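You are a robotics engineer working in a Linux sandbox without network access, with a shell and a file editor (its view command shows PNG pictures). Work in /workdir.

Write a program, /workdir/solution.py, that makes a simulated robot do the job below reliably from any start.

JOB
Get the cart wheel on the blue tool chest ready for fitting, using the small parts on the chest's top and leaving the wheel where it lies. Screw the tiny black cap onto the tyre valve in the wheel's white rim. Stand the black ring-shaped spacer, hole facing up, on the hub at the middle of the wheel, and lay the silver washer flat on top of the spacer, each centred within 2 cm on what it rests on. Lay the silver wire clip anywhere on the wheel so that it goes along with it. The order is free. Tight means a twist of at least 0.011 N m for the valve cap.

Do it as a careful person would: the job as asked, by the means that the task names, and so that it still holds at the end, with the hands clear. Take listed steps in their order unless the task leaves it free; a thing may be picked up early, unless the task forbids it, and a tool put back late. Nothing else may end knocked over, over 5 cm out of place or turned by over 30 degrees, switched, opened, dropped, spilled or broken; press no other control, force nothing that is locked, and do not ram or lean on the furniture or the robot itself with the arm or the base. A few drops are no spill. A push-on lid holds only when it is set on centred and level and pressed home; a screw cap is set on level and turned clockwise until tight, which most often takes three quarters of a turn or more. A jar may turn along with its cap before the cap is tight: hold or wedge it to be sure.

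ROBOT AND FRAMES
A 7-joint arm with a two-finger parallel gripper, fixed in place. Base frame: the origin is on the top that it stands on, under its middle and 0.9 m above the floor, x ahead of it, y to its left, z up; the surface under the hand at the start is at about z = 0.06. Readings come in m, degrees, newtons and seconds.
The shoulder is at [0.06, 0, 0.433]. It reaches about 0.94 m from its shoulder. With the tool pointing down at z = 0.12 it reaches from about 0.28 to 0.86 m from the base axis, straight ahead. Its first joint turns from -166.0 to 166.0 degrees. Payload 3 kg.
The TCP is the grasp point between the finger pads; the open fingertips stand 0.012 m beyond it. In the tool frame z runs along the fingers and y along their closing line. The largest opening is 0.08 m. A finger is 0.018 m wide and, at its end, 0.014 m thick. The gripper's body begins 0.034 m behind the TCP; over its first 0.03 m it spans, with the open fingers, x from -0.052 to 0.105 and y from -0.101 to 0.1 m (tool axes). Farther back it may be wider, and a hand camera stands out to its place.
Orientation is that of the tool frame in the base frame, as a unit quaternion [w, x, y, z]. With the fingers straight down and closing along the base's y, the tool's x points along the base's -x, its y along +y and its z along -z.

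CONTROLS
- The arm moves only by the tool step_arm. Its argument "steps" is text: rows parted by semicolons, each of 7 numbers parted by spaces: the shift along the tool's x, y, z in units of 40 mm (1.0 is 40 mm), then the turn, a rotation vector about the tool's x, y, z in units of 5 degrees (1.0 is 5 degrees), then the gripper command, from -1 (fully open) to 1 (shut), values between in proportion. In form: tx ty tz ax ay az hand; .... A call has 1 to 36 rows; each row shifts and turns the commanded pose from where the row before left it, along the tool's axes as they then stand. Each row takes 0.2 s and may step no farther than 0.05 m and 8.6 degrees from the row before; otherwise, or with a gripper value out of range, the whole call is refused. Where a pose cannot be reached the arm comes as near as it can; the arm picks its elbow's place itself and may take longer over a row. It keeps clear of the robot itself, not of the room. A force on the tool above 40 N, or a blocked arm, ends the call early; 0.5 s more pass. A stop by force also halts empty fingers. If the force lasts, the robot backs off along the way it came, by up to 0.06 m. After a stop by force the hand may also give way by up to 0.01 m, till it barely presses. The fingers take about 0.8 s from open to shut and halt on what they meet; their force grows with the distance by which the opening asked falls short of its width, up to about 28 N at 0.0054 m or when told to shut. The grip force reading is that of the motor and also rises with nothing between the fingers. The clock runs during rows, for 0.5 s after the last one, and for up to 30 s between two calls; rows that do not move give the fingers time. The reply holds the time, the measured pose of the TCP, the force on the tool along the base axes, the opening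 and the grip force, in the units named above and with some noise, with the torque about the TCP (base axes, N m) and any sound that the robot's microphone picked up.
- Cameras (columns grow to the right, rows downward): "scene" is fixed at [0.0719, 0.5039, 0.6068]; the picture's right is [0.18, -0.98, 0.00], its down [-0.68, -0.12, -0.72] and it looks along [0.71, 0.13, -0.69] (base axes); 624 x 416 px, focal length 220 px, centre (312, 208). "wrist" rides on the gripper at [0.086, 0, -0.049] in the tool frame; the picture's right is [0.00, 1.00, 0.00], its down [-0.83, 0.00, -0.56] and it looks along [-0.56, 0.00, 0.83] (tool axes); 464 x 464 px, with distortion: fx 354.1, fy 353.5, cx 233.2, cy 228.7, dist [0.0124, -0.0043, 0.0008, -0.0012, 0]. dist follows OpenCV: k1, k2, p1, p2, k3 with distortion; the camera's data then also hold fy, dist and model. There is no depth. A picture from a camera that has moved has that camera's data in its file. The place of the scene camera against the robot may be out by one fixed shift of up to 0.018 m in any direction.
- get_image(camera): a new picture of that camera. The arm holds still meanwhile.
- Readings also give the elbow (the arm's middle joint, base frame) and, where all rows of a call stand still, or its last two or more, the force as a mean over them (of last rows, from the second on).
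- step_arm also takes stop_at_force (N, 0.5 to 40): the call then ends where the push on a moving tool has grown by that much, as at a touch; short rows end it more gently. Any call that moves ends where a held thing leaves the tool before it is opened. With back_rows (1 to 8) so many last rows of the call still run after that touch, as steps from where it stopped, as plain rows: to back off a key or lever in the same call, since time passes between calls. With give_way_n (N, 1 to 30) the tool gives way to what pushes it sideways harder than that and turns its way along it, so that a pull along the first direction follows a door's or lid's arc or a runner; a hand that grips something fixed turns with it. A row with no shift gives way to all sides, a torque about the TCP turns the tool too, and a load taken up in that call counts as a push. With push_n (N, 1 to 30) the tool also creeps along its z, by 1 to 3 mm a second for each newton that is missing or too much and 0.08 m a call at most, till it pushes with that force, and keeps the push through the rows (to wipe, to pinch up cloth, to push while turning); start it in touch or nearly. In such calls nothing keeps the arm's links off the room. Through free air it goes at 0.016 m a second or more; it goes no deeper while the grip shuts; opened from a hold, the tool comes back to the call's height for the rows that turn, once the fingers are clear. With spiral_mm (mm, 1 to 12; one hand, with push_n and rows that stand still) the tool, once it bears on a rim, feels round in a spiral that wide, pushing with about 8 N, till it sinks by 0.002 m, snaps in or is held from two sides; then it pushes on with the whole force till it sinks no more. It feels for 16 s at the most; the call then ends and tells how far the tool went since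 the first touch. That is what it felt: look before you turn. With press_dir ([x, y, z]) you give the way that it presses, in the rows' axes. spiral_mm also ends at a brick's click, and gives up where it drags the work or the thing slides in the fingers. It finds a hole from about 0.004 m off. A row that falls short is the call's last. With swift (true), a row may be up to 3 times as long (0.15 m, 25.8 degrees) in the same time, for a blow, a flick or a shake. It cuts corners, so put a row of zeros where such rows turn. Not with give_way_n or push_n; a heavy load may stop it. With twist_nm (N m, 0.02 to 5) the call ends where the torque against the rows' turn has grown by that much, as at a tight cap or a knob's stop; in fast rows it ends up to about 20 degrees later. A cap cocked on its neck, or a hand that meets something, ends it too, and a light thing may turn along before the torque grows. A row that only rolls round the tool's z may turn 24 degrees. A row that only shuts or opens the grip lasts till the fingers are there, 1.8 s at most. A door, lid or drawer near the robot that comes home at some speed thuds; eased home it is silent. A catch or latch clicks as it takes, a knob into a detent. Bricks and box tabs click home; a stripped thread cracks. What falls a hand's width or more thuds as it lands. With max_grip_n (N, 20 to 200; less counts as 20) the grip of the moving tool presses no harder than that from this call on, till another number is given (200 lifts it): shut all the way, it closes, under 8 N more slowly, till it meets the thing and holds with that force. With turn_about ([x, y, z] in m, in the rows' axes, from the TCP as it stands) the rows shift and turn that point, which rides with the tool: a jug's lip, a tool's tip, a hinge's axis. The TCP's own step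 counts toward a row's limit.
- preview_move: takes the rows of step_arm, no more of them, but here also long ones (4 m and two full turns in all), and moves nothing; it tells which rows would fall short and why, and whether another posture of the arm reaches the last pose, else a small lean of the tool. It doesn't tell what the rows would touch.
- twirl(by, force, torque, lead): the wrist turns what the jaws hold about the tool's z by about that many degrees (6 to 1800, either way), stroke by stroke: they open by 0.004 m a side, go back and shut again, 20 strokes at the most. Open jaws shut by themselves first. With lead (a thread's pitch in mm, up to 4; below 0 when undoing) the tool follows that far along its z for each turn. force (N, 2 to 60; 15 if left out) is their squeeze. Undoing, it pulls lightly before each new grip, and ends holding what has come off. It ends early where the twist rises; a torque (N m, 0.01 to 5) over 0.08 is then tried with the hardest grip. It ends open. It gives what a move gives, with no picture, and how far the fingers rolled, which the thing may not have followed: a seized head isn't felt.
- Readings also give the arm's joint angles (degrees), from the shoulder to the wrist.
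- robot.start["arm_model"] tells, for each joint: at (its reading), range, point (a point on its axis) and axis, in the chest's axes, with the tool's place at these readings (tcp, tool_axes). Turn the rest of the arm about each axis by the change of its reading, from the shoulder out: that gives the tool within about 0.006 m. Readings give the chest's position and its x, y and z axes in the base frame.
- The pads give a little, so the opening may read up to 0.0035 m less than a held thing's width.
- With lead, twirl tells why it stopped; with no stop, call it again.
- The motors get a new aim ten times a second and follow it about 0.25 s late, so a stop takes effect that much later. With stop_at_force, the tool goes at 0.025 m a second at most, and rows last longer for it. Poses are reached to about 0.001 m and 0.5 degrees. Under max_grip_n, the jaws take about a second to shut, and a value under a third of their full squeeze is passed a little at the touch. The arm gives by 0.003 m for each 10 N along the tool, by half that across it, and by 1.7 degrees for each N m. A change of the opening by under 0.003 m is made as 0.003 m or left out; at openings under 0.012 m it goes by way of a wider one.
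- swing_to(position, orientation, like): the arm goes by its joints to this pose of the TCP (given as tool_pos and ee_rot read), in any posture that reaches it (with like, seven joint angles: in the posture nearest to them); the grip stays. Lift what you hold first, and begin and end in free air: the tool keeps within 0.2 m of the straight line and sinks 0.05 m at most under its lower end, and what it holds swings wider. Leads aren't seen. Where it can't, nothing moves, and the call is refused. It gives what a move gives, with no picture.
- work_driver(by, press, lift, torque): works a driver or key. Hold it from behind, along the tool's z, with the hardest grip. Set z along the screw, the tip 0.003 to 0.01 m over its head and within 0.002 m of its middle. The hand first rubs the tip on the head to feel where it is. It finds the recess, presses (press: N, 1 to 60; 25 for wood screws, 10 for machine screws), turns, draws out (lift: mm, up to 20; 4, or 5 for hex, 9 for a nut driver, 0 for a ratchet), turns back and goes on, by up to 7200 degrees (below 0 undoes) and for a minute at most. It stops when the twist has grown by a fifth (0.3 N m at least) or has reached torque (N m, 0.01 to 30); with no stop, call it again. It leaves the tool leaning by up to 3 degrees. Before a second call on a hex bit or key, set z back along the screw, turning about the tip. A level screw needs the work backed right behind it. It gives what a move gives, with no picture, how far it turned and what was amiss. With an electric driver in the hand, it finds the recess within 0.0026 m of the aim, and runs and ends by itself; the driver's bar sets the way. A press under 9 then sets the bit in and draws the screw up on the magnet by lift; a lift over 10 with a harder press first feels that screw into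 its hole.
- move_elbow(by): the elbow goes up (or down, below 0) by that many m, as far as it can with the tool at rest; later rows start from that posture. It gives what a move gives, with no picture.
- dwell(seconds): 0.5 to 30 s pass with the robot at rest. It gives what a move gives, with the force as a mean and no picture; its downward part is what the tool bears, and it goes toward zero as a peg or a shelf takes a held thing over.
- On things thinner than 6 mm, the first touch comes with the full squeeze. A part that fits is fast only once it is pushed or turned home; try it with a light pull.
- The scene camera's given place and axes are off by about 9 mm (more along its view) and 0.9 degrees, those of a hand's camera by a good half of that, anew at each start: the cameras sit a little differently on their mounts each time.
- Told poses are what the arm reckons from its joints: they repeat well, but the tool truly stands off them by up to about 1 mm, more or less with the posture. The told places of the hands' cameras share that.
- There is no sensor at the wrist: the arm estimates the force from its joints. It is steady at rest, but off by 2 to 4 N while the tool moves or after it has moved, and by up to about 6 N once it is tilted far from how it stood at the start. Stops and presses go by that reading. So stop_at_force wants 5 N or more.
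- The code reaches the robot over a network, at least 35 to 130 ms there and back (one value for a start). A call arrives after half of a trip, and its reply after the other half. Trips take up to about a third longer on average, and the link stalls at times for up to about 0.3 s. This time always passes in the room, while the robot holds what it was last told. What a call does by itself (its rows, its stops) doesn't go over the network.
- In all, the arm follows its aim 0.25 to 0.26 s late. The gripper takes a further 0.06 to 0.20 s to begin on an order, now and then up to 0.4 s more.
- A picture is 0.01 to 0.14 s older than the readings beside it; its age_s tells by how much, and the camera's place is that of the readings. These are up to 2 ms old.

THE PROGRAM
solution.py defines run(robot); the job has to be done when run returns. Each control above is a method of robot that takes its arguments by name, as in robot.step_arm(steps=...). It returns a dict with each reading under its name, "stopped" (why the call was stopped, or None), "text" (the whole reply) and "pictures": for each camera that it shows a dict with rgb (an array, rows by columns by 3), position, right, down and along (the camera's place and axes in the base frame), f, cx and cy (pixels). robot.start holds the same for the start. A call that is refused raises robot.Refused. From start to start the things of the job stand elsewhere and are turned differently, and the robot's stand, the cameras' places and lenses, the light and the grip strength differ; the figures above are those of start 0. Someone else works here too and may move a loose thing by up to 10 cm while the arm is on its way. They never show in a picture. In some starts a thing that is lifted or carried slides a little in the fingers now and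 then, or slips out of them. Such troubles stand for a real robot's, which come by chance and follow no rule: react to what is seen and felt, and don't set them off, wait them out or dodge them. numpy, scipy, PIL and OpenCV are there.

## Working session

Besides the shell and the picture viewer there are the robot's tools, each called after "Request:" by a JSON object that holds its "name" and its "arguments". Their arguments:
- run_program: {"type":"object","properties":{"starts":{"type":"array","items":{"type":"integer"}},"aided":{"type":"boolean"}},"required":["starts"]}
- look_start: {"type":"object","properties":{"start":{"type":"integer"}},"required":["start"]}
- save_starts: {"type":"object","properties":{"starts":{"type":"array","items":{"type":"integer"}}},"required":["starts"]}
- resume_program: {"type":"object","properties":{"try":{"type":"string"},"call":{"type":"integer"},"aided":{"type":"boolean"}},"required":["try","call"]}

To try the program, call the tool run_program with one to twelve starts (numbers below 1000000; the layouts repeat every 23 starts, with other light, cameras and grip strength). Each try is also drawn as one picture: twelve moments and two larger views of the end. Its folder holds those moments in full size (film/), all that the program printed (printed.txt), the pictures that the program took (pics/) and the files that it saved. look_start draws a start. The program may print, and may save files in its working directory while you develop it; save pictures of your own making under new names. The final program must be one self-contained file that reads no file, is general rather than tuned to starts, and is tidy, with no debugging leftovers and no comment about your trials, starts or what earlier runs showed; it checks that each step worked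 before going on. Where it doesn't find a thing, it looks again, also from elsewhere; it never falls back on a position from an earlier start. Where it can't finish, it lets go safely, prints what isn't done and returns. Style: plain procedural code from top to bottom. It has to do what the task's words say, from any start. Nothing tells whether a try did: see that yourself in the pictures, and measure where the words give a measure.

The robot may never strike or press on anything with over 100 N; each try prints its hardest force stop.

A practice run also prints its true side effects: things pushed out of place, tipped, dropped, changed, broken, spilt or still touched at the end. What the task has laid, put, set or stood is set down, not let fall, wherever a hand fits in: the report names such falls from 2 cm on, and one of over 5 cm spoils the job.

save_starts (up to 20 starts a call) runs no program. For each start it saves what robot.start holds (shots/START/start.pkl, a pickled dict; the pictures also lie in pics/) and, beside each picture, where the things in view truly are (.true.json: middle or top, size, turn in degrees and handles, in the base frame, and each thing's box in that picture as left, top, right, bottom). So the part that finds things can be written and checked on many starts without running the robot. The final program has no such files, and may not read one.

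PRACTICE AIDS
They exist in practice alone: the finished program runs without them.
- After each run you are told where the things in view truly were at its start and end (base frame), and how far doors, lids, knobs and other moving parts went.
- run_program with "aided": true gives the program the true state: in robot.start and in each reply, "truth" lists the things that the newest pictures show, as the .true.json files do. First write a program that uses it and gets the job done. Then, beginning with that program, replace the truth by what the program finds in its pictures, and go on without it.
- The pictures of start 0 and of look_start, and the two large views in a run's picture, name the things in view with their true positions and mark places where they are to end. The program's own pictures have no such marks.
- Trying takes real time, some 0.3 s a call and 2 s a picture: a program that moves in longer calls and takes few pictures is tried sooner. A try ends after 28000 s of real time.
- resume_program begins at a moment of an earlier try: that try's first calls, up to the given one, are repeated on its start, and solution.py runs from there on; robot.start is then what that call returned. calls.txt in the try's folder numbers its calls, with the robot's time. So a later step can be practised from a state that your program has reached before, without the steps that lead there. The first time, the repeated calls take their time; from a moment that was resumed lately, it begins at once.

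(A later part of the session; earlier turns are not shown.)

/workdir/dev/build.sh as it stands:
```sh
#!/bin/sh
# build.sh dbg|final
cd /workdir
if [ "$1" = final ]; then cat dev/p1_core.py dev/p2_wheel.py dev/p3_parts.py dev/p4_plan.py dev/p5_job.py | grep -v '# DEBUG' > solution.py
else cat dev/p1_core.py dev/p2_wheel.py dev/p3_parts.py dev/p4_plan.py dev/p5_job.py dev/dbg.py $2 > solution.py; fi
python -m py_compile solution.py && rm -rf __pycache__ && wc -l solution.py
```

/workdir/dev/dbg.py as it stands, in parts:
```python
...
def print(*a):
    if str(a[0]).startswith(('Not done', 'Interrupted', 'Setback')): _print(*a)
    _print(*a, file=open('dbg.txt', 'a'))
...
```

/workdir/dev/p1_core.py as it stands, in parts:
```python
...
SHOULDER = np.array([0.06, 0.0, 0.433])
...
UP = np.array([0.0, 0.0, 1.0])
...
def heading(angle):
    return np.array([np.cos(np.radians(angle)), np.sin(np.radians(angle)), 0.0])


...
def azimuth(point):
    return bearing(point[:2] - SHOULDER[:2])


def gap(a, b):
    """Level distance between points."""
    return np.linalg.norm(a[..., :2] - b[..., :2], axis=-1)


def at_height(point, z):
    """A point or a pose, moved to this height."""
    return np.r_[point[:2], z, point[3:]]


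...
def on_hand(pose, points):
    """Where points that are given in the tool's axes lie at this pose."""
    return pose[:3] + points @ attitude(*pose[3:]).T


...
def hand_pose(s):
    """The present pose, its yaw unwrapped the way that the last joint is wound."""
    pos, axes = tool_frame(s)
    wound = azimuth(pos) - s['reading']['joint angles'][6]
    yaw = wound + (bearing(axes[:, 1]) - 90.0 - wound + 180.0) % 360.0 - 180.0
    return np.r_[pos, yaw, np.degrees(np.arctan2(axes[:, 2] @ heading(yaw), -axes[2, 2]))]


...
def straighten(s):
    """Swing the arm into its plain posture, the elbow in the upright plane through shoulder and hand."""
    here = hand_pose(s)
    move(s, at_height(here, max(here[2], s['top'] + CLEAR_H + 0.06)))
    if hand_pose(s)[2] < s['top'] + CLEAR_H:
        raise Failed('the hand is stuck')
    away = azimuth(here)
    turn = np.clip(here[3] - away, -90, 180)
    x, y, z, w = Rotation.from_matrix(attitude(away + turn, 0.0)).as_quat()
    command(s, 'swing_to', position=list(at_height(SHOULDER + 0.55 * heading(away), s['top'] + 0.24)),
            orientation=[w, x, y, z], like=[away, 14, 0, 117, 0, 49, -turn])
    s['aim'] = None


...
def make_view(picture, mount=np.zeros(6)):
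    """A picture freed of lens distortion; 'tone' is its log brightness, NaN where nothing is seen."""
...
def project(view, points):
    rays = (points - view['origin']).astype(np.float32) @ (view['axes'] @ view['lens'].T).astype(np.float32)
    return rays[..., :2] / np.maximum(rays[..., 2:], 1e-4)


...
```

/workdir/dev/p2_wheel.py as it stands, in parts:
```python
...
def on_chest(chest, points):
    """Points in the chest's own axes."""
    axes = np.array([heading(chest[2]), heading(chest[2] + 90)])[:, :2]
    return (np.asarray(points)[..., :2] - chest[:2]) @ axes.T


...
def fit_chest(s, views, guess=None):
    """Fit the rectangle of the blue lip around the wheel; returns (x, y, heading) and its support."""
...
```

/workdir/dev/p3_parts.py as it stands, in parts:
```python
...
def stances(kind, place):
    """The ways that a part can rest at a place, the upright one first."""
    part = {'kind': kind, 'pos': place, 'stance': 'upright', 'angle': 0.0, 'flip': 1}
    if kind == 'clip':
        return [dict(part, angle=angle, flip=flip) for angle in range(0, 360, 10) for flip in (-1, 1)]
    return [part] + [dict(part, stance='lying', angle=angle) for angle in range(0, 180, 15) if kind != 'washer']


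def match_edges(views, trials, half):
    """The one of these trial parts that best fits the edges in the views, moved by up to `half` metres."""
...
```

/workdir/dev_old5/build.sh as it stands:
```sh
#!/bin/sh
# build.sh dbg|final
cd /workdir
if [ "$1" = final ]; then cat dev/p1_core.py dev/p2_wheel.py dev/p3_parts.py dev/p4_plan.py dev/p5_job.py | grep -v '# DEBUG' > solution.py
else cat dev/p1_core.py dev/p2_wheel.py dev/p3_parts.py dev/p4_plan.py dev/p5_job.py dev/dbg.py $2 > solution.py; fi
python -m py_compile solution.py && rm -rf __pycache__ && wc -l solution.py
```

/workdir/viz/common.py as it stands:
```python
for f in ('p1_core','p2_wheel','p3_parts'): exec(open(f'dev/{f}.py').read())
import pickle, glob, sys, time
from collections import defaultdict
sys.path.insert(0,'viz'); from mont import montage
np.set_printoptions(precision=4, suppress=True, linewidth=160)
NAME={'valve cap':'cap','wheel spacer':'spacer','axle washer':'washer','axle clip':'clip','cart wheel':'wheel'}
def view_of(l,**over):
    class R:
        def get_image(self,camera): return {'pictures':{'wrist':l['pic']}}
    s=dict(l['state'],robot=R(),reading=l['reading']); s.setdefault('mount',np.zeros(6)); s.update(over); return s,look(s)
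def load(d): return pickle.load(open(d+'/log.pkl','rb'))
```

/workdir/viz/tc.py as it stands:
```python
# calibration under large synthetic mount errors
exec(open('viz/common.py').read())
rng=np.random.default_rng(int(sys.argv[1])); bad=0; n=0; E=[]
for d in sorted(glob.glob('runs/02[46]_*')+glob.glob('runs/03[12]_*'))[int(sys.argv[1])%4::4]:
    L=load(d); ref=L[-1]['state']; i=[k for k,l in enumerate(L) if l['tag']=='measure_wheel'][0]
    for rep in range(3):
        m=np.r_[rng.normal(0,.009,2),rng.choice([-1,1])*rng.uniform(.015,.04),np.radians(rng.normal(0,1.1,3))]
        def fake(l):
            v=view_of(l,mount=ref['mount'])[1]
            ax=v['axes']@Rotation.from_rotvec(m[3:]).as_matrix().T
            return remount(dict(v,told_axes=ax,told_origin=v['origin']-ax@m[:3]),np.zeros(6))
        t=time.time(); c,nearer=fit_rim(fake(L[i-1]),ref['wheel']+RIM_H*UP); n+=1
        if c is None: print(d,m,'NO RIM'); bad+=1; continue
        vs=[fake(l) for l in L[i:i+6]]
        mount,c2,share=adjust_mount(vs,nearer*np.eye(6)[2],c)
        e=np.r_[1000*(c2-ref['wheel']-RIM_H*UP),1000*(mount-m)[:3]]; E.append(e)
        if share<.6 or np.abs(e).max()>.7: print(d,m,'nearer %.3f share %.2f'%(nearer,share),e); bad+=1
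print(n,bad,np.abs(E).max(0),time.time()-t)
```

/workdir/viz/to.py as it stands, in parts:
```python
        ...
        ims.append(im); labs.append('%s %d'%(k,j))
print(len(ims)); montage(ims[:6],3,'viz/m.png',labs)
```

```bash
cd /workdir && python - <<'EOF'
p=open('dev/p1_core.py').read()
p=p.replace('''    away = azimuth(here)
    turn = np.clip(here[3] - away, -90, 180)
''','''    away, distance = azimuth(here), np.clip(gap(here, SHOULDER), 0.4, 0.55)
    turn = np.clip(here[3] - away, -90, 180)
''').replace("at_height(SHOULDER + 0.55 * heading(away), s['top'] + 0.24)","at_height(SHOULDER + distance * heading(away), s['top'] + 0.24)")
open('dev/p1_core.py','w').write(p)
EOF
cat > viz/tk.py <<'EOF'
# chest fit under large synthetic scene camera errors
exec(open('viz/common.py').read())
import json
from PIL import Image
def pic(f):
    j=json.load(open(f+'.json')); j['rgb']=np.array(Image.open(f+'.png').convert('RGB')); return j
rng=np.random.default_rng(int(sys.argv[1])); n=0; sup=[]
for d in sorted(glob.glob('runs/02[46]_*')+glob.glob('runs/03[12]_*'))[int(sys.argv[1])%2::2]:
    L=load(d); ref=L[-1]['state']; i=[k for k,l in enumerate(L) if l['tag']=='measure_wheel'][0]
    f=sorted(glob.glob(d+'/pics/*_scene.png'))[-1][:-4]
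    vs=[view_of(l,mount=ref['mount'])[1] for l in L[i:i+6]]; v2=[view_of(l,mount=ref['mount'])[1] for l in L[i+6:i+10]]
    for rep in range(2):
        m=np.r_[rng.normal(0,.014,2),rng.normal(0,.03),np.radians(rng.normal(0,1.2,3))]
        c1=fit_chest(ref,[make_view(pic(f),m)]+vs)[0]; c2,su=fit_chest(ref,v2,c1); n+=1; sup.append(su)
        e=lambda c:np.r_[1000*(c-ref['chest'])[:2],(c[2]-ref['chest'][2]+180)%360-180].round(1)
        if np.abs(e(c2)).max()>4: print(d,m,e(c1),e(c2),su)
print(n,np.percentile(sup,[0,10,50]))
EOF
for i in 0 1; do python viz/tk.py $i & done; wait; sh dev/build.sh dbg
```

```text
runs/024_start59 [-0.0326 -0.0031 -0.0374 -0.0153 -0.0114 -0.0066] [30.  65.1  1. ] [ 1.3 12.5 -2.2] 0.08275952
runs/026_start104 [ 0.0252  0.0184  0.0107 -0.0253 -0.0001  0.0137] [-35.2  50.9  -1. ] [-4.8  5.3 -1. ] 0.10578821
runs/026_start112 [-0.0061 -0.0164  0.0522 -0.0104  0.0069 -0.0054] [ 36.8 143.2  88. ] [61.2 90.6 91.6] 0.031697355
runs/026_start112 [ 0.0222  0.0185  0.019  -0.0462  0.0011  0.0143] [ 20.7 335.6  90. ] [ -1. 303.  87.] 0.005200802
runs/026_start85 [ 0.0141 -0.0087  0.0547 -0.0277 -0.0139  0.0196] [-155.1   28.2   87.8] [-100.7   51.3   91.8] 0.031953905
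runs/026_start85 [ 0.0007  0.028   0.0057 -0.0133 -0.0079 -0.0229] [-129.4   57.5   90.8] [-75.4  80.4  91. ] 0.036802135
runs/031_start129 [-0.0074 -0.0033  0.0545 -0.001   0.0018 -0.0311] [-11.3 152.8  92.8] [ 30.8 118.8  92. ] 0.028842798
runs/032_start133 [-0.0001 -0.0079 -0.026   0.0642 -0.0016 -0.0422] [-62.2 -74.  -92. ] [  -8.1 -108.1  -90.8] 0.034207217
runs/032_start133 [-0.0091  0.0095 -0.015   0.0285  0.021  -0.0032] [-122.2   60.9   89. ] [-70.4 104.7  92.6] 0.028716112
38 [0.0052 0.0319 0.1161]
runs/024_start55 [ 0.0048  0.0115  0.0099 -0.0273  0.019   0.0093] [-75.6 -17.6  -1. ] [-9.1 -7.7 -0.4] 0.08296621
runs/024_start64 [-0.038  -0.0264 -0.0052 -0.0088  0.0045  0.0046] [68.   6.  -0.4] [14.1  1.2 -0.4] 0.058723725
runs/024_start64 [ 0.0296 -0.0156 -0.0113  0.0428  0.0135  0.0139] [-115.2  -16.   -93.4] [-68.3 -76.3 -98.4] 0.013450796
runs/031_start118 [ 0.0213 -0.0213 -0.074   0.0129  0.0534 -0.021 ] [-48.7 -54.4   0.8] [-14.8 -12.   -0.6] 0.060673792
runs/031_start126 [ 0.0117 -0.0083 -0.0317 -0.0189 -0.0082  0.0341] [-110.2  -37.9   87.6] [-112.9   38.4   91.8] 0.031264227
runs/032_start118 [-0.0234  0.0116 -0.0172 -0.0246  0.0134  0.0276] [45.2 36.8 -3.2] [ 0.4  5.8 -1.2] 0.09606392
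runs/032_start126 [-0.0109  0.0012 -0.0466  0.0035 -0.0096  0.0257] [-97.6 -69.1 -90.4] [-90.7 -96.3 -86.8] 0.0037046634
runs/032_start130 [ 0.0077 -0.0149  0.0549  0.0423 -0.0223  0.0078] [ 57.9 -70.7   2. ] [ -1.4 -22.6   5.2] 0.044515565
38 [0.0037 0.0545 0.1177]
1457 solution.py
```

Request:
{"name": "run_program", "arguments": {"starts": [201,206,207,208], "aided": true}}

```text
start 201: the program ran to its end; ended at 431 s after 145 calls; force stops 0; side effects: none; picture: runs/035_start201/film.png
truly, at the start (base frame, m): cart wheel middle [0.448, -0.127, 0.103], turned -37.0 degrees; wheel spacer middle [0.714, -0.042, 0.071], turned 33.0 degrees; axle washer middle [0.726, -0.154, 0.061], turned 65.0 degrees; axle clip middle [0.736, -0.213, 0.061], turned 90.0 degrees
truly, at the end (base frame, m): cart wheel middle [0.448, -0.127, 0.103], turned -37.0 degrees; wheel spacer middle [0.447, -0.127, 0.154], turned 33.0 degrees; axle washer middle [0.448, -0.127, 0.166], turned 64.0 degrees; axle clip middle [0.563, -0.166, 0.146], turned -17.0 degrees; valve cap middle [0.489, -0.158, 0.132], turned 89.0 degrees; top tool chest drawer middle [0.6, -0.01, -0.03], slid to 0.0 (shut 0.0, open 0.375); second tool chest drawer middle [0.6, -0.01, -0.126], slid to 0.0 (shut 0.0, open 0.375)
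truly, parts that move: top tool chest drawer slides from 0 (shut) to 375 (open) mm: 0 at the start, 0 to 0 on the way, 0 at the end; second tool chest drawer slides from 0 (shut) to 375 (open) mm: 0 at the start, 0 to 0 on the way, 0 at the end; third tool chest drawer slides from 0 (shut) to 375 (open) mm: 0 at the start, 0 to 0 on the way, 0 at the end; fourth tool chest drawer slides from 0 (shut) to 375 (open) mm: 0 at the start, 0 to 0 on the way, 0 at the end

start 206: the program ran to its end; ended at 479 s after 174 calls; force stops 0; side effects: none; picture: runs/035_start206/film.png
truly, at the start (base frame, m): cart wheel middle [0.474, 0.318, 0.103], turned 135.0 degrees; wheel spacer middle [0.697, 0.569, 0.071], turned -68.0 degrees; axle washer middle [0.684, 0.51, 0.061], turned 88.0 degrees; axle clip middle [0.707, 0.405, 0.061], turned 135.0 degrees
truly, at the end (base frame, m): cart wheel middle [0.474, 0.318, 0.103], turned 135.0 degrees; wheel spacer middle [0.474, 0.319, 0.154], turned -68.0 degrees; axle washer middle [0.471, 0.317, 0.166], turned 72.0 degrees; axle clip middle [0.59, 0.357, 0.146], turned 20.0 degrees; valve cap middle [0.437, 0.355, 0.132], turned 135.0 degrees; top tool chest drawer middle [0.467, 0.452, -0.03], slid to 0.0 (shut 0.0, open 0.375)
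truly, parts that move: top tool chest drawer slides from 0 (shut) to 375 (open) mm: 0 at the start, 0 to 0 on the way, 0 at the end
Setback with the washer: it is not in the fingers.

start 207: the program ran to its end; ended at 599 s after 223 calls; force stops 0; side effects: spacer tipped; picture: runs/035_start207/film.png
truly, at the start (base frame, m): cart wheel middle [0.485, 0.277, 0.103], turned -176.0 degrees; wheel spacer middle [0.589, 0.564, 0.071], turned 98.0 degrees; axle washer middle [0.647, 0.538, 0.061], turned 131.0 degrees; axle clip middle [0.742, 0.441, 0.061], turned 135.0 degrees
truly, at the end (base frame, m): cart wheel middle [0.484, 0.277, 0.103], turned -176.0 degrees; wheel spacer middle [0.484, 0.278, 0.154], turned -3.0 degrees; axle washer middle [0.484, 0.28, 0.166], turned 131.0 degrees; axle clip middle [0.59, 0.338, 0.146], turned 32.0 degrees; valve cap middle [0.433, 0.273, 0.132], turned 89.0 degrees; top tool chest drawer middle [0.502, 0.488, -0.03], slid to 0.0 (shut 0.0, open 0.375); second tool chest drawer middle [0.502, 0.488, -0.126], slid to 0.0 (shut 0.0, open 0.375)
truly, parts that move: top tool chest drawer slides from 0 (shut) to 375 (open) mm: 0 at the start, 0 to 0 on the way, 0 at the end; second tool chest drawer slides from 0 (shut) to 375 (open) mm: 0 at the start, 0 to 0 on the way, 0 at the end; third tool chest drawer slides from 0 (shut) to 375 (open) mm: 0 at the start, 0 to 0 on the way, 0 at the end; fourth tool chest drawer slides from 0 (shut) to 375 (open) mm: 0 at the start, 0 to 0 on the way, 0 at the end
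Setback with the spacer: a move was stopped in row 5: the held thing left the tool.
Setback with the spacer: a move was stopped in row 4: the held thing left the tool.

start 208: the program ran to its end; ended at 659 s after 255 calls; force stops 0; side effects: none; picture: runs/035_start208/film.png
truly, at the start (base frame, m): cart wheel middle [0.486, -0.048, 0.103], turned -7.0 degrees; wheel spacer middle [0.842, 0.04, 0.071], turned 118.0 degrees; axle washer middle [0.841, -0.089, 0.061], turned -155.0 degrees; axle clip middle [0.736, -0.213, 0.061], turned 90.0 degrees
truly, at the end (base frame, m): cart wheel middle [0.486, -0.048, 0.103], turned -7.0 degrees; wheel spacer middle [0.487, -0.048, 0.154], turned 113.0 degrees; axle washer middle [0.494, -0.049, 0.166], turned -74.0 degrees; axle clip middle [0.585, -0.119, 0.146], turned -34.0 degrees; valve cap middle [0.538, -0.055, 0.132], turned 87.0 degrees; top tool chest drawer middle [0.6, -0.01, -0.03], slid to 0.0 (shut 0.0, open 0.375); second tool chest drawer middle [0.6, -0.01, -0.126], slid to 0.0 (shut 0.0, open 0.375)
truly, parts that move: top tool chest drawer slides from 0 (shut) to 375 (open) mm: 0 at the start, 0 to 0 on the way, 0 at the end; second tool chest drawer slides from 0 (shut) to 375 (open) mm: 0 at the start, 0 to 0 on the way, 0 at the end; third tool chest drawer slides from 0 (shut) to 375 (open) mm: 0 at the start, 0 to 0 on the way, 0 at the end; fourth tool chest drawer slides from 0 (shut) to 375 (open) mm: 0 at the start, 0 to 0 on the way, 0 at the end
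Setback with the washer: a move was stopped in row 13: the held thing left the tool.
Setback with the washer: another part had to be moved first.
```

```bash
cd /workdir; for k in 206 208; do echo == $k; grep 'inhand\|FAILED\|^shift\|^slide\|gripped' runs/035_start$k/dbg.txt | cut -c1-170 | sed -n 5,30p; done; echo == 207; grep 'inhand\|FAILED\|^shift\|^slide\|gripped\|examined\|SEEN\|LOOK.*take' runs/035_start207/dbg.txt | sed 's/washer\[.*//' | cut -c1-170 | sed -n 5,36p
```

```text
== 206
 312.9 gripped | pos [0.6847 0.5113 0.0731] ang [219.  -8.] w 0.0000 F [-0.8 -1.1  4. ] stop None
 312.9 FAILED washer it is not in the fingers | pos [0.6847 0.5113 0.0731] ang [219.  -8.] w 0.0000 F [-0.8 -1.1  4. ] stop None
 380.3 gripped | pos [0.6183 0.4755 0.0733] ang [230.   8.] w 0.0266 F [-0.6 -0.3  2.3] stop None
LOOK 37 bring_to_wheel t=383 inhand [-0.1 -0.3 12.3] want [ 3.5  0.  12.3] tilt 0
 426.7 gripped | pos [0.7058 0.4016 0.0722] ang [225.   0.] w 0.0115 F [-1.2 -2.8  2.4] stop None
LOOK 43 bring_to_wheel t=431 inhand [ 3.4 -1.6 10.7] want [-0.   0.  11.2] tilt 90
== 208
 319.1 gripped | pos [ 0.8405 -0.0875  0.0727] ang [174.  -2.] w 0.0269 F [ 1.5  0.4 -0.8] stop None
 322.3 FAILED washer a move was stopped in row 13: the held thing left the tool | pos [ 0.4878 -0.0473  0.1851] ang [173.  -2.] w 0.0000 F [ 2.4 -0.1 -1.4] stop row 13: t
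shift spacer [  0.4868  -0.0468   0.1568 173.7482   0.    ] 0 [0.     0.     0.0035] 0.024 -> [  0.6978  -0.128    0.0748 173.7482   0.    ]
 397.2 gripped | pos [ 0.4873 -0.0467  0.1566] ang [174.   0.] w 0.0230 F [ 2.1  0.3 -0.7] stop None
shift washer [  0.516   -0.0398   0.1198 175.0179   0.    ] 0 [-0.      0.      0.0115] 0.03 -> [  0.7178  -0.048    0.0728 175.0179   0.    ]
 417.7 gripped | pos [ 0.5166 -0.04    0.1192] ang [175.   0.] w 0.0288 F [ 0.1 -0.1  2.1] stop None
 425.0 FAILED washer another part had to be moved first | pos [ 0.7175 -0.0483  0.1026] ang [175.  -0.] w 0.0378 F [ 0.5 -0.2 -2. ] stop None
 492.9 gripped | pos [ 0.6957 -0.1274  0.0744] ang [169.   0.] w 0.0237 F [ 0.7 -0.9 -1.5] stop None
LOOK 46 bring_to_wheel t=497 inhand [2.  0.7 3.2] want [0.  0.  3.5] tilt 0
 562.9 gripped | pos [ 0.717  -0.0481  0.0726] ang [176.   0.] w 0.0288 F [0.3 0.2 0.1] stop None
LOOK 56 bring_to_wheel t=566 inhand [ 7.6  0.4 11.1] want [-0.   0.  11.5] tilt 178
 607.7 gripped | pos [ 0.7328 -0.2135  0.0725] ang [180.   0.] w 0.0115 F [1.6 0.9 2.2] stop None
LOOK 62 bring_to_wheel t=612 inhand [ 4.  -2.4 10.8] want [-0.   0.  11.2] tilt 90
== 207
SEEN 17 review t=247 spacer[589 564  11]/0/98 
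LOOK 21 take t=272
 279.1 gripped | pos [0.5887 0.5641 0.0751] ang [227.   0.] w 0.0239 F [ 0.6  0.2 -0.6] stop None
 282.2 FAILED spacer a move was stopped in row 5: the held thing left the tool | pos [0.5549 0.4696 0.1464] ang [227.  -0.] w 0.0000 F [-1.   0.9  0.4] stop row 5: the he
SEEN 22 review t=289 spacer[594 508  11]/90/39 
SEEN 27 examine t=314 spacer[594 508  11]/90/39 
examined [587. 512.   0.] [('washer', 0.16), ('spacer', 0.48), ('clip', 0.13)] spacer lying [593.8 509.   13.2] 128
shift spacer [  0.5899   0.514    0.0789 128.     -48.    ] 76 [-0.      0.      0.0085] 0.024 -> [  0.5725   0.5546   0.0797 128.      28.    ]
 342.2 gripped | pos [0.5894 0.5129 0.0791] ang [128. -48.] w 0.0220 F [ 1.2 -2.4 -0.6] stop None
SEEN 32 examine t=358
SEEN 35 examine t=372
examined [569. 553.   0.] [('washer', 0.11), ('spacer', 0.68), ('clip', 0.1)] spacer upright [570.5 556.3  12.2] -7.0
 390.3 gripped | pos [0.5707 0.5567 0.075 ] ang [227.   0.] w 0.0232 F [-0.7 -0.3  0.5] stop None
 393.0 FAILED spacer a move was stopped in row 4: the held thing left the tool | pos [0.5481 0.4823 0.1361] ang [227.  -0.] w 0.0000 F [-0.2  0.2 -0.3] stop row 4: the he
SEEN 36 review t=400 spacer[573 548  11]/180/-3 
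SEEN 41 examine t=424 spacer[573 548  11]/180/-3 
SEEN 43 examine t=434 spacer[573 548  11]/180/-3 
examined [569. 545.   0.] [('washer', 0.13), ('spacer', 0.63), ('clip', 0.11)] spacer upright [572.8 549.3  12.2] -7.0
 456.1 gripped | pos [0.5721 0.5494 0.0741] ang [227.  -0.] w 0.0239 F [-1.2  0.4  0.5] stop None
LOOK 45 bring_to_wheel t=460 inhand [0.3 0.  2.9] want [0.  0.  3.5] tilt 180
SEEN 46 review t=466
LOOK 50 take t=491
 500.6 gripped | pos [0.6467 0.5392 0.0746] ang [222.  -4.] w 0.0285 F [ 0.2 -0.3  0.3] stop None
SEEN 52 review t=513 spacer[484 278  94]/180/-3 
LOOK 56 take t=536
 546.4 gripped | pos [0.7408 0.4378 0.0747] ang [224.  -8.] w 0.0115 F [ 0.2 -0.3  2.5] stop None
LOOK 57 bring_to_wheel t=550 inhand [ 2.7 -1.7 14.8] want [-2.2  0.  12.1] tilt 91
SEEN 58 examine t=559 spacer[484 278  94]/180/-3 
SEEN 59 examine t=566 spacer[484 278  94]/180/-3 
examined [587. 342.  87.] [('clip', 0.74)] clip upright [586.8 340.7  87.5] 302
SEEN 62 review t=586 spacer[484 278  94]/180/-3 
```

```bash
cd /workdir && cat > /tmp/q.py <<'EOF'
exec(open('viz/common.py').read())
from PIL import Image
rows=[]
for d in ('runs/035_start207','runs/035_start208','runs/032_start117','runs/032_start133'):
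    L=load(d); tiles=[]
    for i,l in enumerate(L):
        T=[t for t in l['truth'] if t['name']=='wheel spacer']
        if not T or l['tag'] not in ('take','examine','bring_to_wheel'): continue
        t=T[0]; s,v=view_of(l); c=np.array(t['centre'])
        dist=np.linalg.norm(v['origin']-c)
        if dist>.2 or c[2]>.14 and l['tag']!='bring_to_wheel' or (l['tag']=='bring_to_wheel' and l['state']['held']['part']['kind']!='spacer'): continue
        u=project(v,c[None])[0]; r=354*.021/dist
        M=np.array([[2*r/200,0,u[0]-r],[0,2*r/200,u[1]-r]])
        im=cv2.warpAffine(v['rgb'],M,(200,200),flags=cv2.INTER_CUBIC|cv2.WARP_INVERSE_MAP)
        lo,hi=np.percentile(im[50:150,50:150],[1,97]); im=np.ascontiguousarray((np.clip((im-lo)/(hi-lo+1e-6),0,1)**.7*255).astype(np.uint8))
        cv2.putText(im,'%d t%d'%(i,t['tilt']),(2,14),0,.5,(255,255,0)); tiles.append(im)
    tiles=(tiles[:6]+tiles[-1:]+[np.zeros((200,200,3),np.uint8)]*7)[:7]; rows.append(np.hstack(tiles))
Image.fromarray(np.vstack(rows)).save('viz/m.png')
EOF
python /tmp/q.py
```

```text
(no output)
```

View /workdir/viz/m.png

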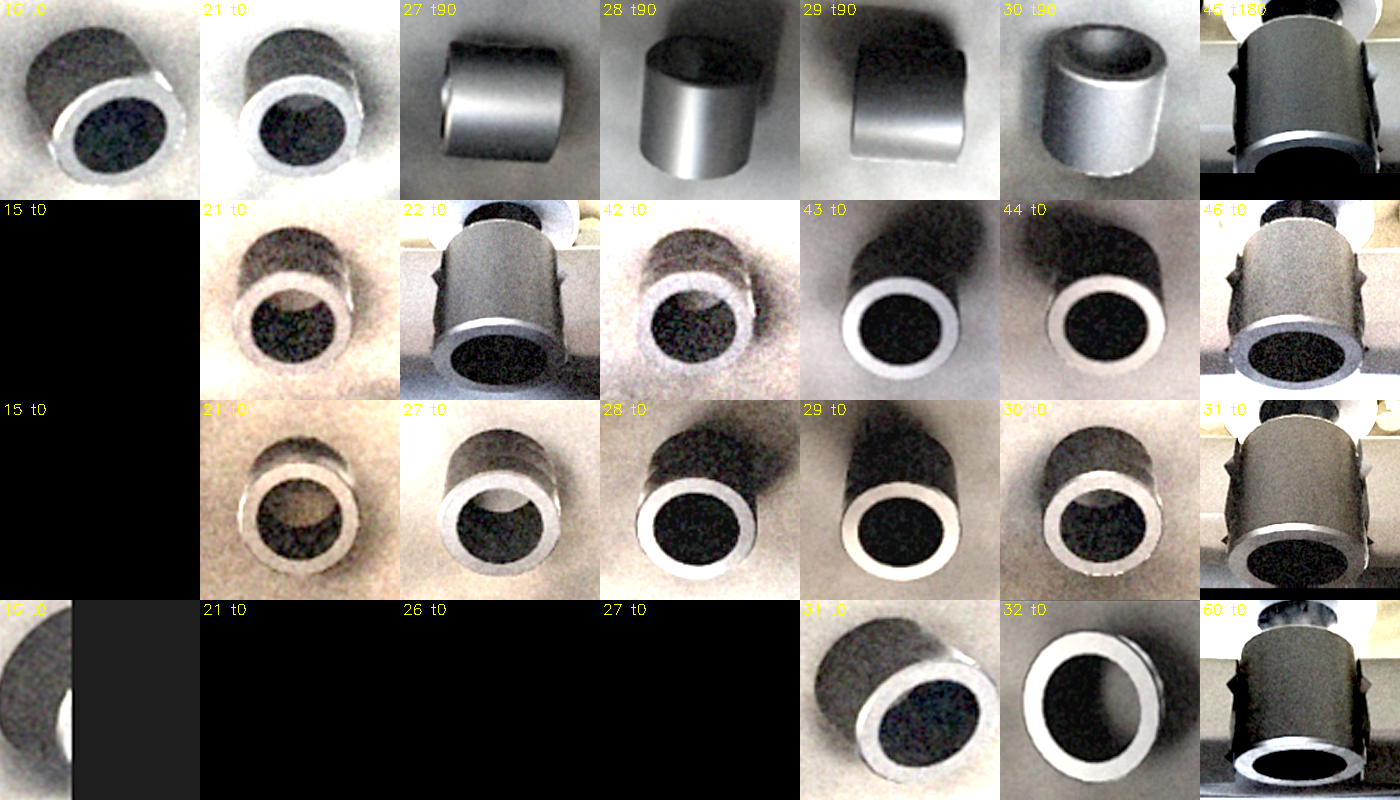

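```bash
cd /workdir && cat > /tmp/q.py <<'EOF'
exec(open('viz/common.py').read())
import os,re
# spacer histories
for d in sorted(glob.glob('runs/01[6-9]_*')+glob.glob('runs/0[23]*')):
    if not os.path.exists(d+'/log.pkl'): continue
    try: L=load(d)
    except Exception: continue
    H=[]; W=None
    for l in L:
        for t in l.get('truth',[]):
            if t['name']=='cart wheel': W=np.array(t['centre'])
            if t['name']=='wheel spacer' and W is not None:
                c=np.array(t['centre']); e='r%d,h%d,t%d'%(1000*gap(c,W),1000*(c[2]-.06),round(t['tilt']/10)*10)
                if not H or H[-1][1]!=round(t['tilt']/45) or np.linalg.norm(c-H[-1][2])>.02: H.append((e,round(t['tilt']/45),c))
    if any(h[1] for h in H) or len(H)>3:
        txt=open(d+'/dbg.txt').read() if os.path.exists(d+'/dbg.txt') else ''
        print(d[5:],'INJ' if 'INJECT' in txt else 'nat',' '.join(h[0] for h in H)[:170])
# washer in hand
E=[]
for d in sorted(glob.glob('runs/02[46]_*')+glob.glob('runs/03[125]_*')):
    for l in load(d):
        h=l['state'].get('held')
        if l['tag']=='bring_to_wheel' and h and h['part']['kind']=='washer':
            T=[t for t in l['truth'] if t['name']=='axle washer']
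            if not T: continue
            s,v=view_of(l); want=on_hand(hand_pose(s),h['point'])-.001*UP
            f=match_edges([v,v],stances('washer',want),.012); c=np.array(T[0]['centre'])
            E.append(np.r_[1000*gap(c,want),1000*(c[2]-want[2]-.001),T[0]['tilt'],1000*gap(c,f['pos']),f['score'],hand_pose(s)[4]])
E=np.array(E); print(E[np.argsort(-E[:,0])].round(2)[:16]); print(len(E),E[:,3].max(),E[:,4].min())
EOF
python /tmp/q.py
```

```text
016_start25 nat r366,h10,t0 r28,h157,t0 r0,h123,t0 r0,h94,t0
016_start27 nat r313,h10,t0 r14,h163,t0 r0,h120,t0 r0,h94,t0
016_start28 nat r245,h10,t0 r14,h164,t0 r0,h124,t0 r1,h94,t0
016_start33 nat r340,h10,t0 r15,h164,t0 r1,h124,t0 r1,h94,t0
016_start34 nat r346,h10,t0 r7,h163,t0 r1,h123,t0 r2,h94,t0
018_start30 nat r263,h10,t0 r210,h10,t90
019_start31 nat r342,h10,t0 r341,h10,t90 r45,h57,t90
019_start37 nat r360,h10,t0 r362,h10,t90 r120,h96,t90
020_start25 nat r366,h10,t0 r210,h10,t90 r223,h10,t90 r255,h10,t180 r32,h57,t90 r223,h10,t90
020_start28 nat r245,h10,t0 r264,h10,t90 r282,h10,t90
020_start31 nat r342,h10,t0 r341,h10,t90 r234,h10,t0 r58,h57,t90
020_start35 nat r314,h10,t0 r185,h10,t180 r29,h57,t90 r289,h10,t90
020_start37 nat r360,h10,t0 r201,h10,t180
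020_start43 nat r322,h10,t0 r332,h10,t90 r329,h10,t0 r62,h61,t80
020_start45 nat r335,h10,t0 r333,h10,t0 r179,h10,t0 r114,h96,t0 r229,h10,t0
024_start52 INJ r297,h10,t0 r196,h10,t90 r262,h10,t90 r289,h10,t90 r272,h10,t180 r1,h102,t180
024_start59 INJ r298,h10,t0 r116,h96,t0 r232,h10,t0 r0,h101,t0
024_start61 INJ r309,h10,t0 r302,h10,t90 r301,h10,t180 r2,h101,t180
024_start63 INJ r279,h10,t0 r201,h10,t0 r278,h10,t0 r1,h100,t0
024_start68 INJ r335,h10,t0 r250,h10,t180 r1,h100,t180
024_start71 INJ r366,h10,t0 r362,h10,t0 r208,h10,t180 r1,h101,t180
031_start117 INJ r366,h10,t0 r223,h10,t180 r1,h102,t180
031_start122 INJ r263,h10,t0 r187,h10,t0 r239,h10,t0 r1,h101,t0
032_start132 INJ r279,h10,t0 r252,h10,t0 r227,h10,t90 r236,h10,t90 r296,h10,t0 r1,h102,t0
035_start207 nat r305,h10,t0 r255,h10,t90 r285,h10,t180 r1,h102,t180
035_start208 nat r366,h10,t0 r1,h101,t0 r226,h10,t0 r0,h102,t0
[[  7.65   0.4  178.     0.38   0.67   0.  ]
 [  6.24  -0.08   0.     0.6    0.71 -12.43]
 [  6.1    0.13   0.     2.05   0.78  -8.06]
 [  6.03  -0.17   0.     2.21   0.69  20.17]
 [  5.56   0.39   0.     2.93   0.74  11.88]
 [  4.79   0.47   0.     1.52   0.56   5.9 ]
 [  3.56   0.43   0.     1.39   0.67   8.06]
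 [  3.34  -0.4    0.     1.68   0.69   3.78]
 [  2.81  -0.5    0.     1.79   0.69  -0.08]
 [  2.03   0.82   1.     0.27   0.75 -29.69]
 [  1.83   0.33 180.     0.87   0.78  20.08]
 [  1.82  -0.08 179.     2.49   0.58  19.83]
 [  1.81   0.76   0.     1.05   0.67  -9.8 ]
 [  1.72   0.6    0.     1.81   0.66  12.07]
 [  1.7    0.56   0.     1.34   0.76 -21.91]
 [  1.53   0.     0.     2.53   0.64   0.  ]]
39 2.9263284013366184 0.5567418679673612
```

```bash
cd /workdir && cat > viz/tk2.py <<'EOF'
# chest fit from the wrist views alone
exec(open('viz/common.py').read())
seen=set()
for d in sorted(glob.glob('runs/02[46]_*')+glob.glob('runs/03[125]_*'))[int(sys.argv[1])::2]:
    L=load(d); ref=L[-1]['state']; i=[k for k,l in enumerate(L) if l['tag']=='measure_wheel'][0]
    vs=[view_of(l,mount=ref['mount'])[1] for l in L[i-1:i+6]]; v2=[view_of(l,mount=ref['mount'])[1] for l in L[i+6:i+10]]
    c1,su=fit_chest(ref,vs); c2,su2=fit_chest(ref,vs+v2)
    e=lambda c:np.r_[1000*(c-ref['chest'])[:2],(c[2]-ref['chest'][2]+180)%360-180].round()
    print(d[5:],e(c1),'%.3f'%su,e(c2),'%.3f'%su2,on_chest(ref['chest'],ref['wheel']).round(2))
EOF
for i in 0 1; do python viz/tk2.py $i > /tmp/o$i & done; wait; cat /tmp/o0 /tmp/o1
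```

```text
024_start52 [-58. 101.  91.] 0.055 [ 0. -0.  0.] 0.098 [-0.14  0.05]
024_start59 [ 2. -1.  0.] 0.062 [ 2. -1.  0.] 0.122 [-0.15 -0.05]
024_start63 [ 4.  4. -0.] 0.058 [ 0.  4. -0.] 0.112 [-0.15 -0.01]
024_start68 [-4.  2.  0.] 0.081 [1. 2. 0.] 0.120 [-0.09  0.  ]
026_start104 [0. 7. 0.] 0.047 [0. 1. 0.] 0.111 [-0.09  0.  ]
026_start112 [ 6. -1.  0.] 0.073 [ 1. -1.  0.] 0.122 [-0.13 -0.02]
026_start85 [-68.  97.  92.] 0.043 [-2.  1. -0.] 0.106 [-0.14  0.03]
026_start90 [2. 1. 0.] 0.089 [2. 1. 0.] 0.130 [-0.1  -0.03]
026_start93 [ 41. 116.  91.] 0.061 [ 1.  2. -0.] 0.116 [-0.11  0.06]
026_start97 [-75.  87.  91.] 0.048 [ 1.  2. -0.] 0.106 [-0.16  0.03]
031_start117 [1. 6. 0.] 0.050 [1. 1. 0.] 0.111 [-0.09 -0.  ]
031_start119 [ 2.  5. -0.] 0.056 [ 2.  3. -0.] 0.101 [-0.14  0.07]
031_start125 [ 0. -3.  0.] 0.079 [ 0. -3.  0.] 0.124 [-0.08  0.03]
031_start129 [ 4. -2. -0.] 0.056 [ 1.  1. -0.] 0.123 [-0.17 -0.02]
032_start117 [1. 6. 0.] 0.052 [1. 1. 0.] 0.120 [-0.09 -0.  ]
032_start122 [-0.  3. -0.] 0.103 [-0.  3. -0.] 0.135 [-0.08 -0.05]
032_start129 [ 4. -3. -0.] 0.057 [ 1.  0. -0.] 0.124 [-0.17 -0.02]
032_start131 [-2.  6.  1.] 0.055 [-1. -0. -0.] 0.120 [-0.14  0.03]
032_start133 [4. 5. 0.] 0.069 [2. 1. 0.] 0.123 [-0.15  0.04]
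035_start201 [4. 3. 0.] 0.046 [-0.  3.  0.] 0.107 [-0.15 -0.02]
035_start207 [ 5.  2. -1.] 0.045 [-1.  2.  0.] 0.114 [-0.16 -0.04]
024_start55 [2. 4. 0.] 0.055 [-1.  1.  0.] 0.122 [-0.15 -0.02]
024_start61 [4. 1. 0.] 0.069 [0. 1. 0.] 0.125 [-0.16 -0.07]
024_start64 [-36. 116.  91.] 0.058 [ 2.  2. -0.] 0.113 [-0.15  0.05]
024_start71 [1. 1. 1.] 0.068 [1. 1. 0.] 0.114 [-0.09  0.  ]
026_start106 [2. 2. 1.] 0.049 [ 1.  1. -0.] 0.115 [-0.17 -0.02]
026_start114 [1. 7. 0.] 0.053 [1. 1. 0.] 0.111 [-0.09 -0.  ]
026_start88 [-0.  4. -0.] 0.035 [-0.  4. -0.] 0.100 [-0.15 -0.03]
026_start92 [-2.  4. -0.] 0.045 [ 1.  1. -0.] 0.113 [-0.16 -0.04]
026_start94 [1. 1. 0.] 0.056 [1. 1. 0.] 0.113 [-0.09 -0.  ]
026_start99 [-0.  4. -0.] 0.084 [-0.  4. -0.] 0.123 [-0.08 -0.05]
031_start118 [-66.  95.  90.] 0.041 [ 1.  1. -0.] 0.108 [-0.13 -0.02]
031_start122 [-0.  3. -0.] 0.097 [-0.  3. -0.] 0.133 [-0.08 -0.05]
031_start126 [-107.   62.   90.] 0.038 [-1.  4. -0.] 0.095 [-0.16  0.03]
031_start135 [ 8. -1.  1.] 0.078 [ 2. -1. -0.] 0.126 [-0.13 -0.02]
032_start118 [-66.  95.  90.] 0.040 [ 1.  1. -0.] 0.106 [-0.13 -0.02]
032_start126 [-122.   48.   90.] 0.037 [-1.  4. -0.] 0.094 [-0.16  0.03]
032_start130 [ 0. -1.  0.] 0.071 [0. 1. 0.] 0.122 [-0.16 -0.07]
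032_start132 [4. 3. 0.] 0.064 [-0. -1.  0.] 0.117 [-0.15 -0.02]
032_start134 [ 1.  5. -0.] 0.057 [ 1.  5. -0.] 0.116 [-0.15 -0.03]
035_start206 [ 1.  2. -0.] 0.069 [ 1.  2. -0.] 0.115 [-0.09  0.  ]
035_start208 [ 32. 115.  89.] 0.064 [2. 1. 0.] 0.127 [-0.11  0.06]
```

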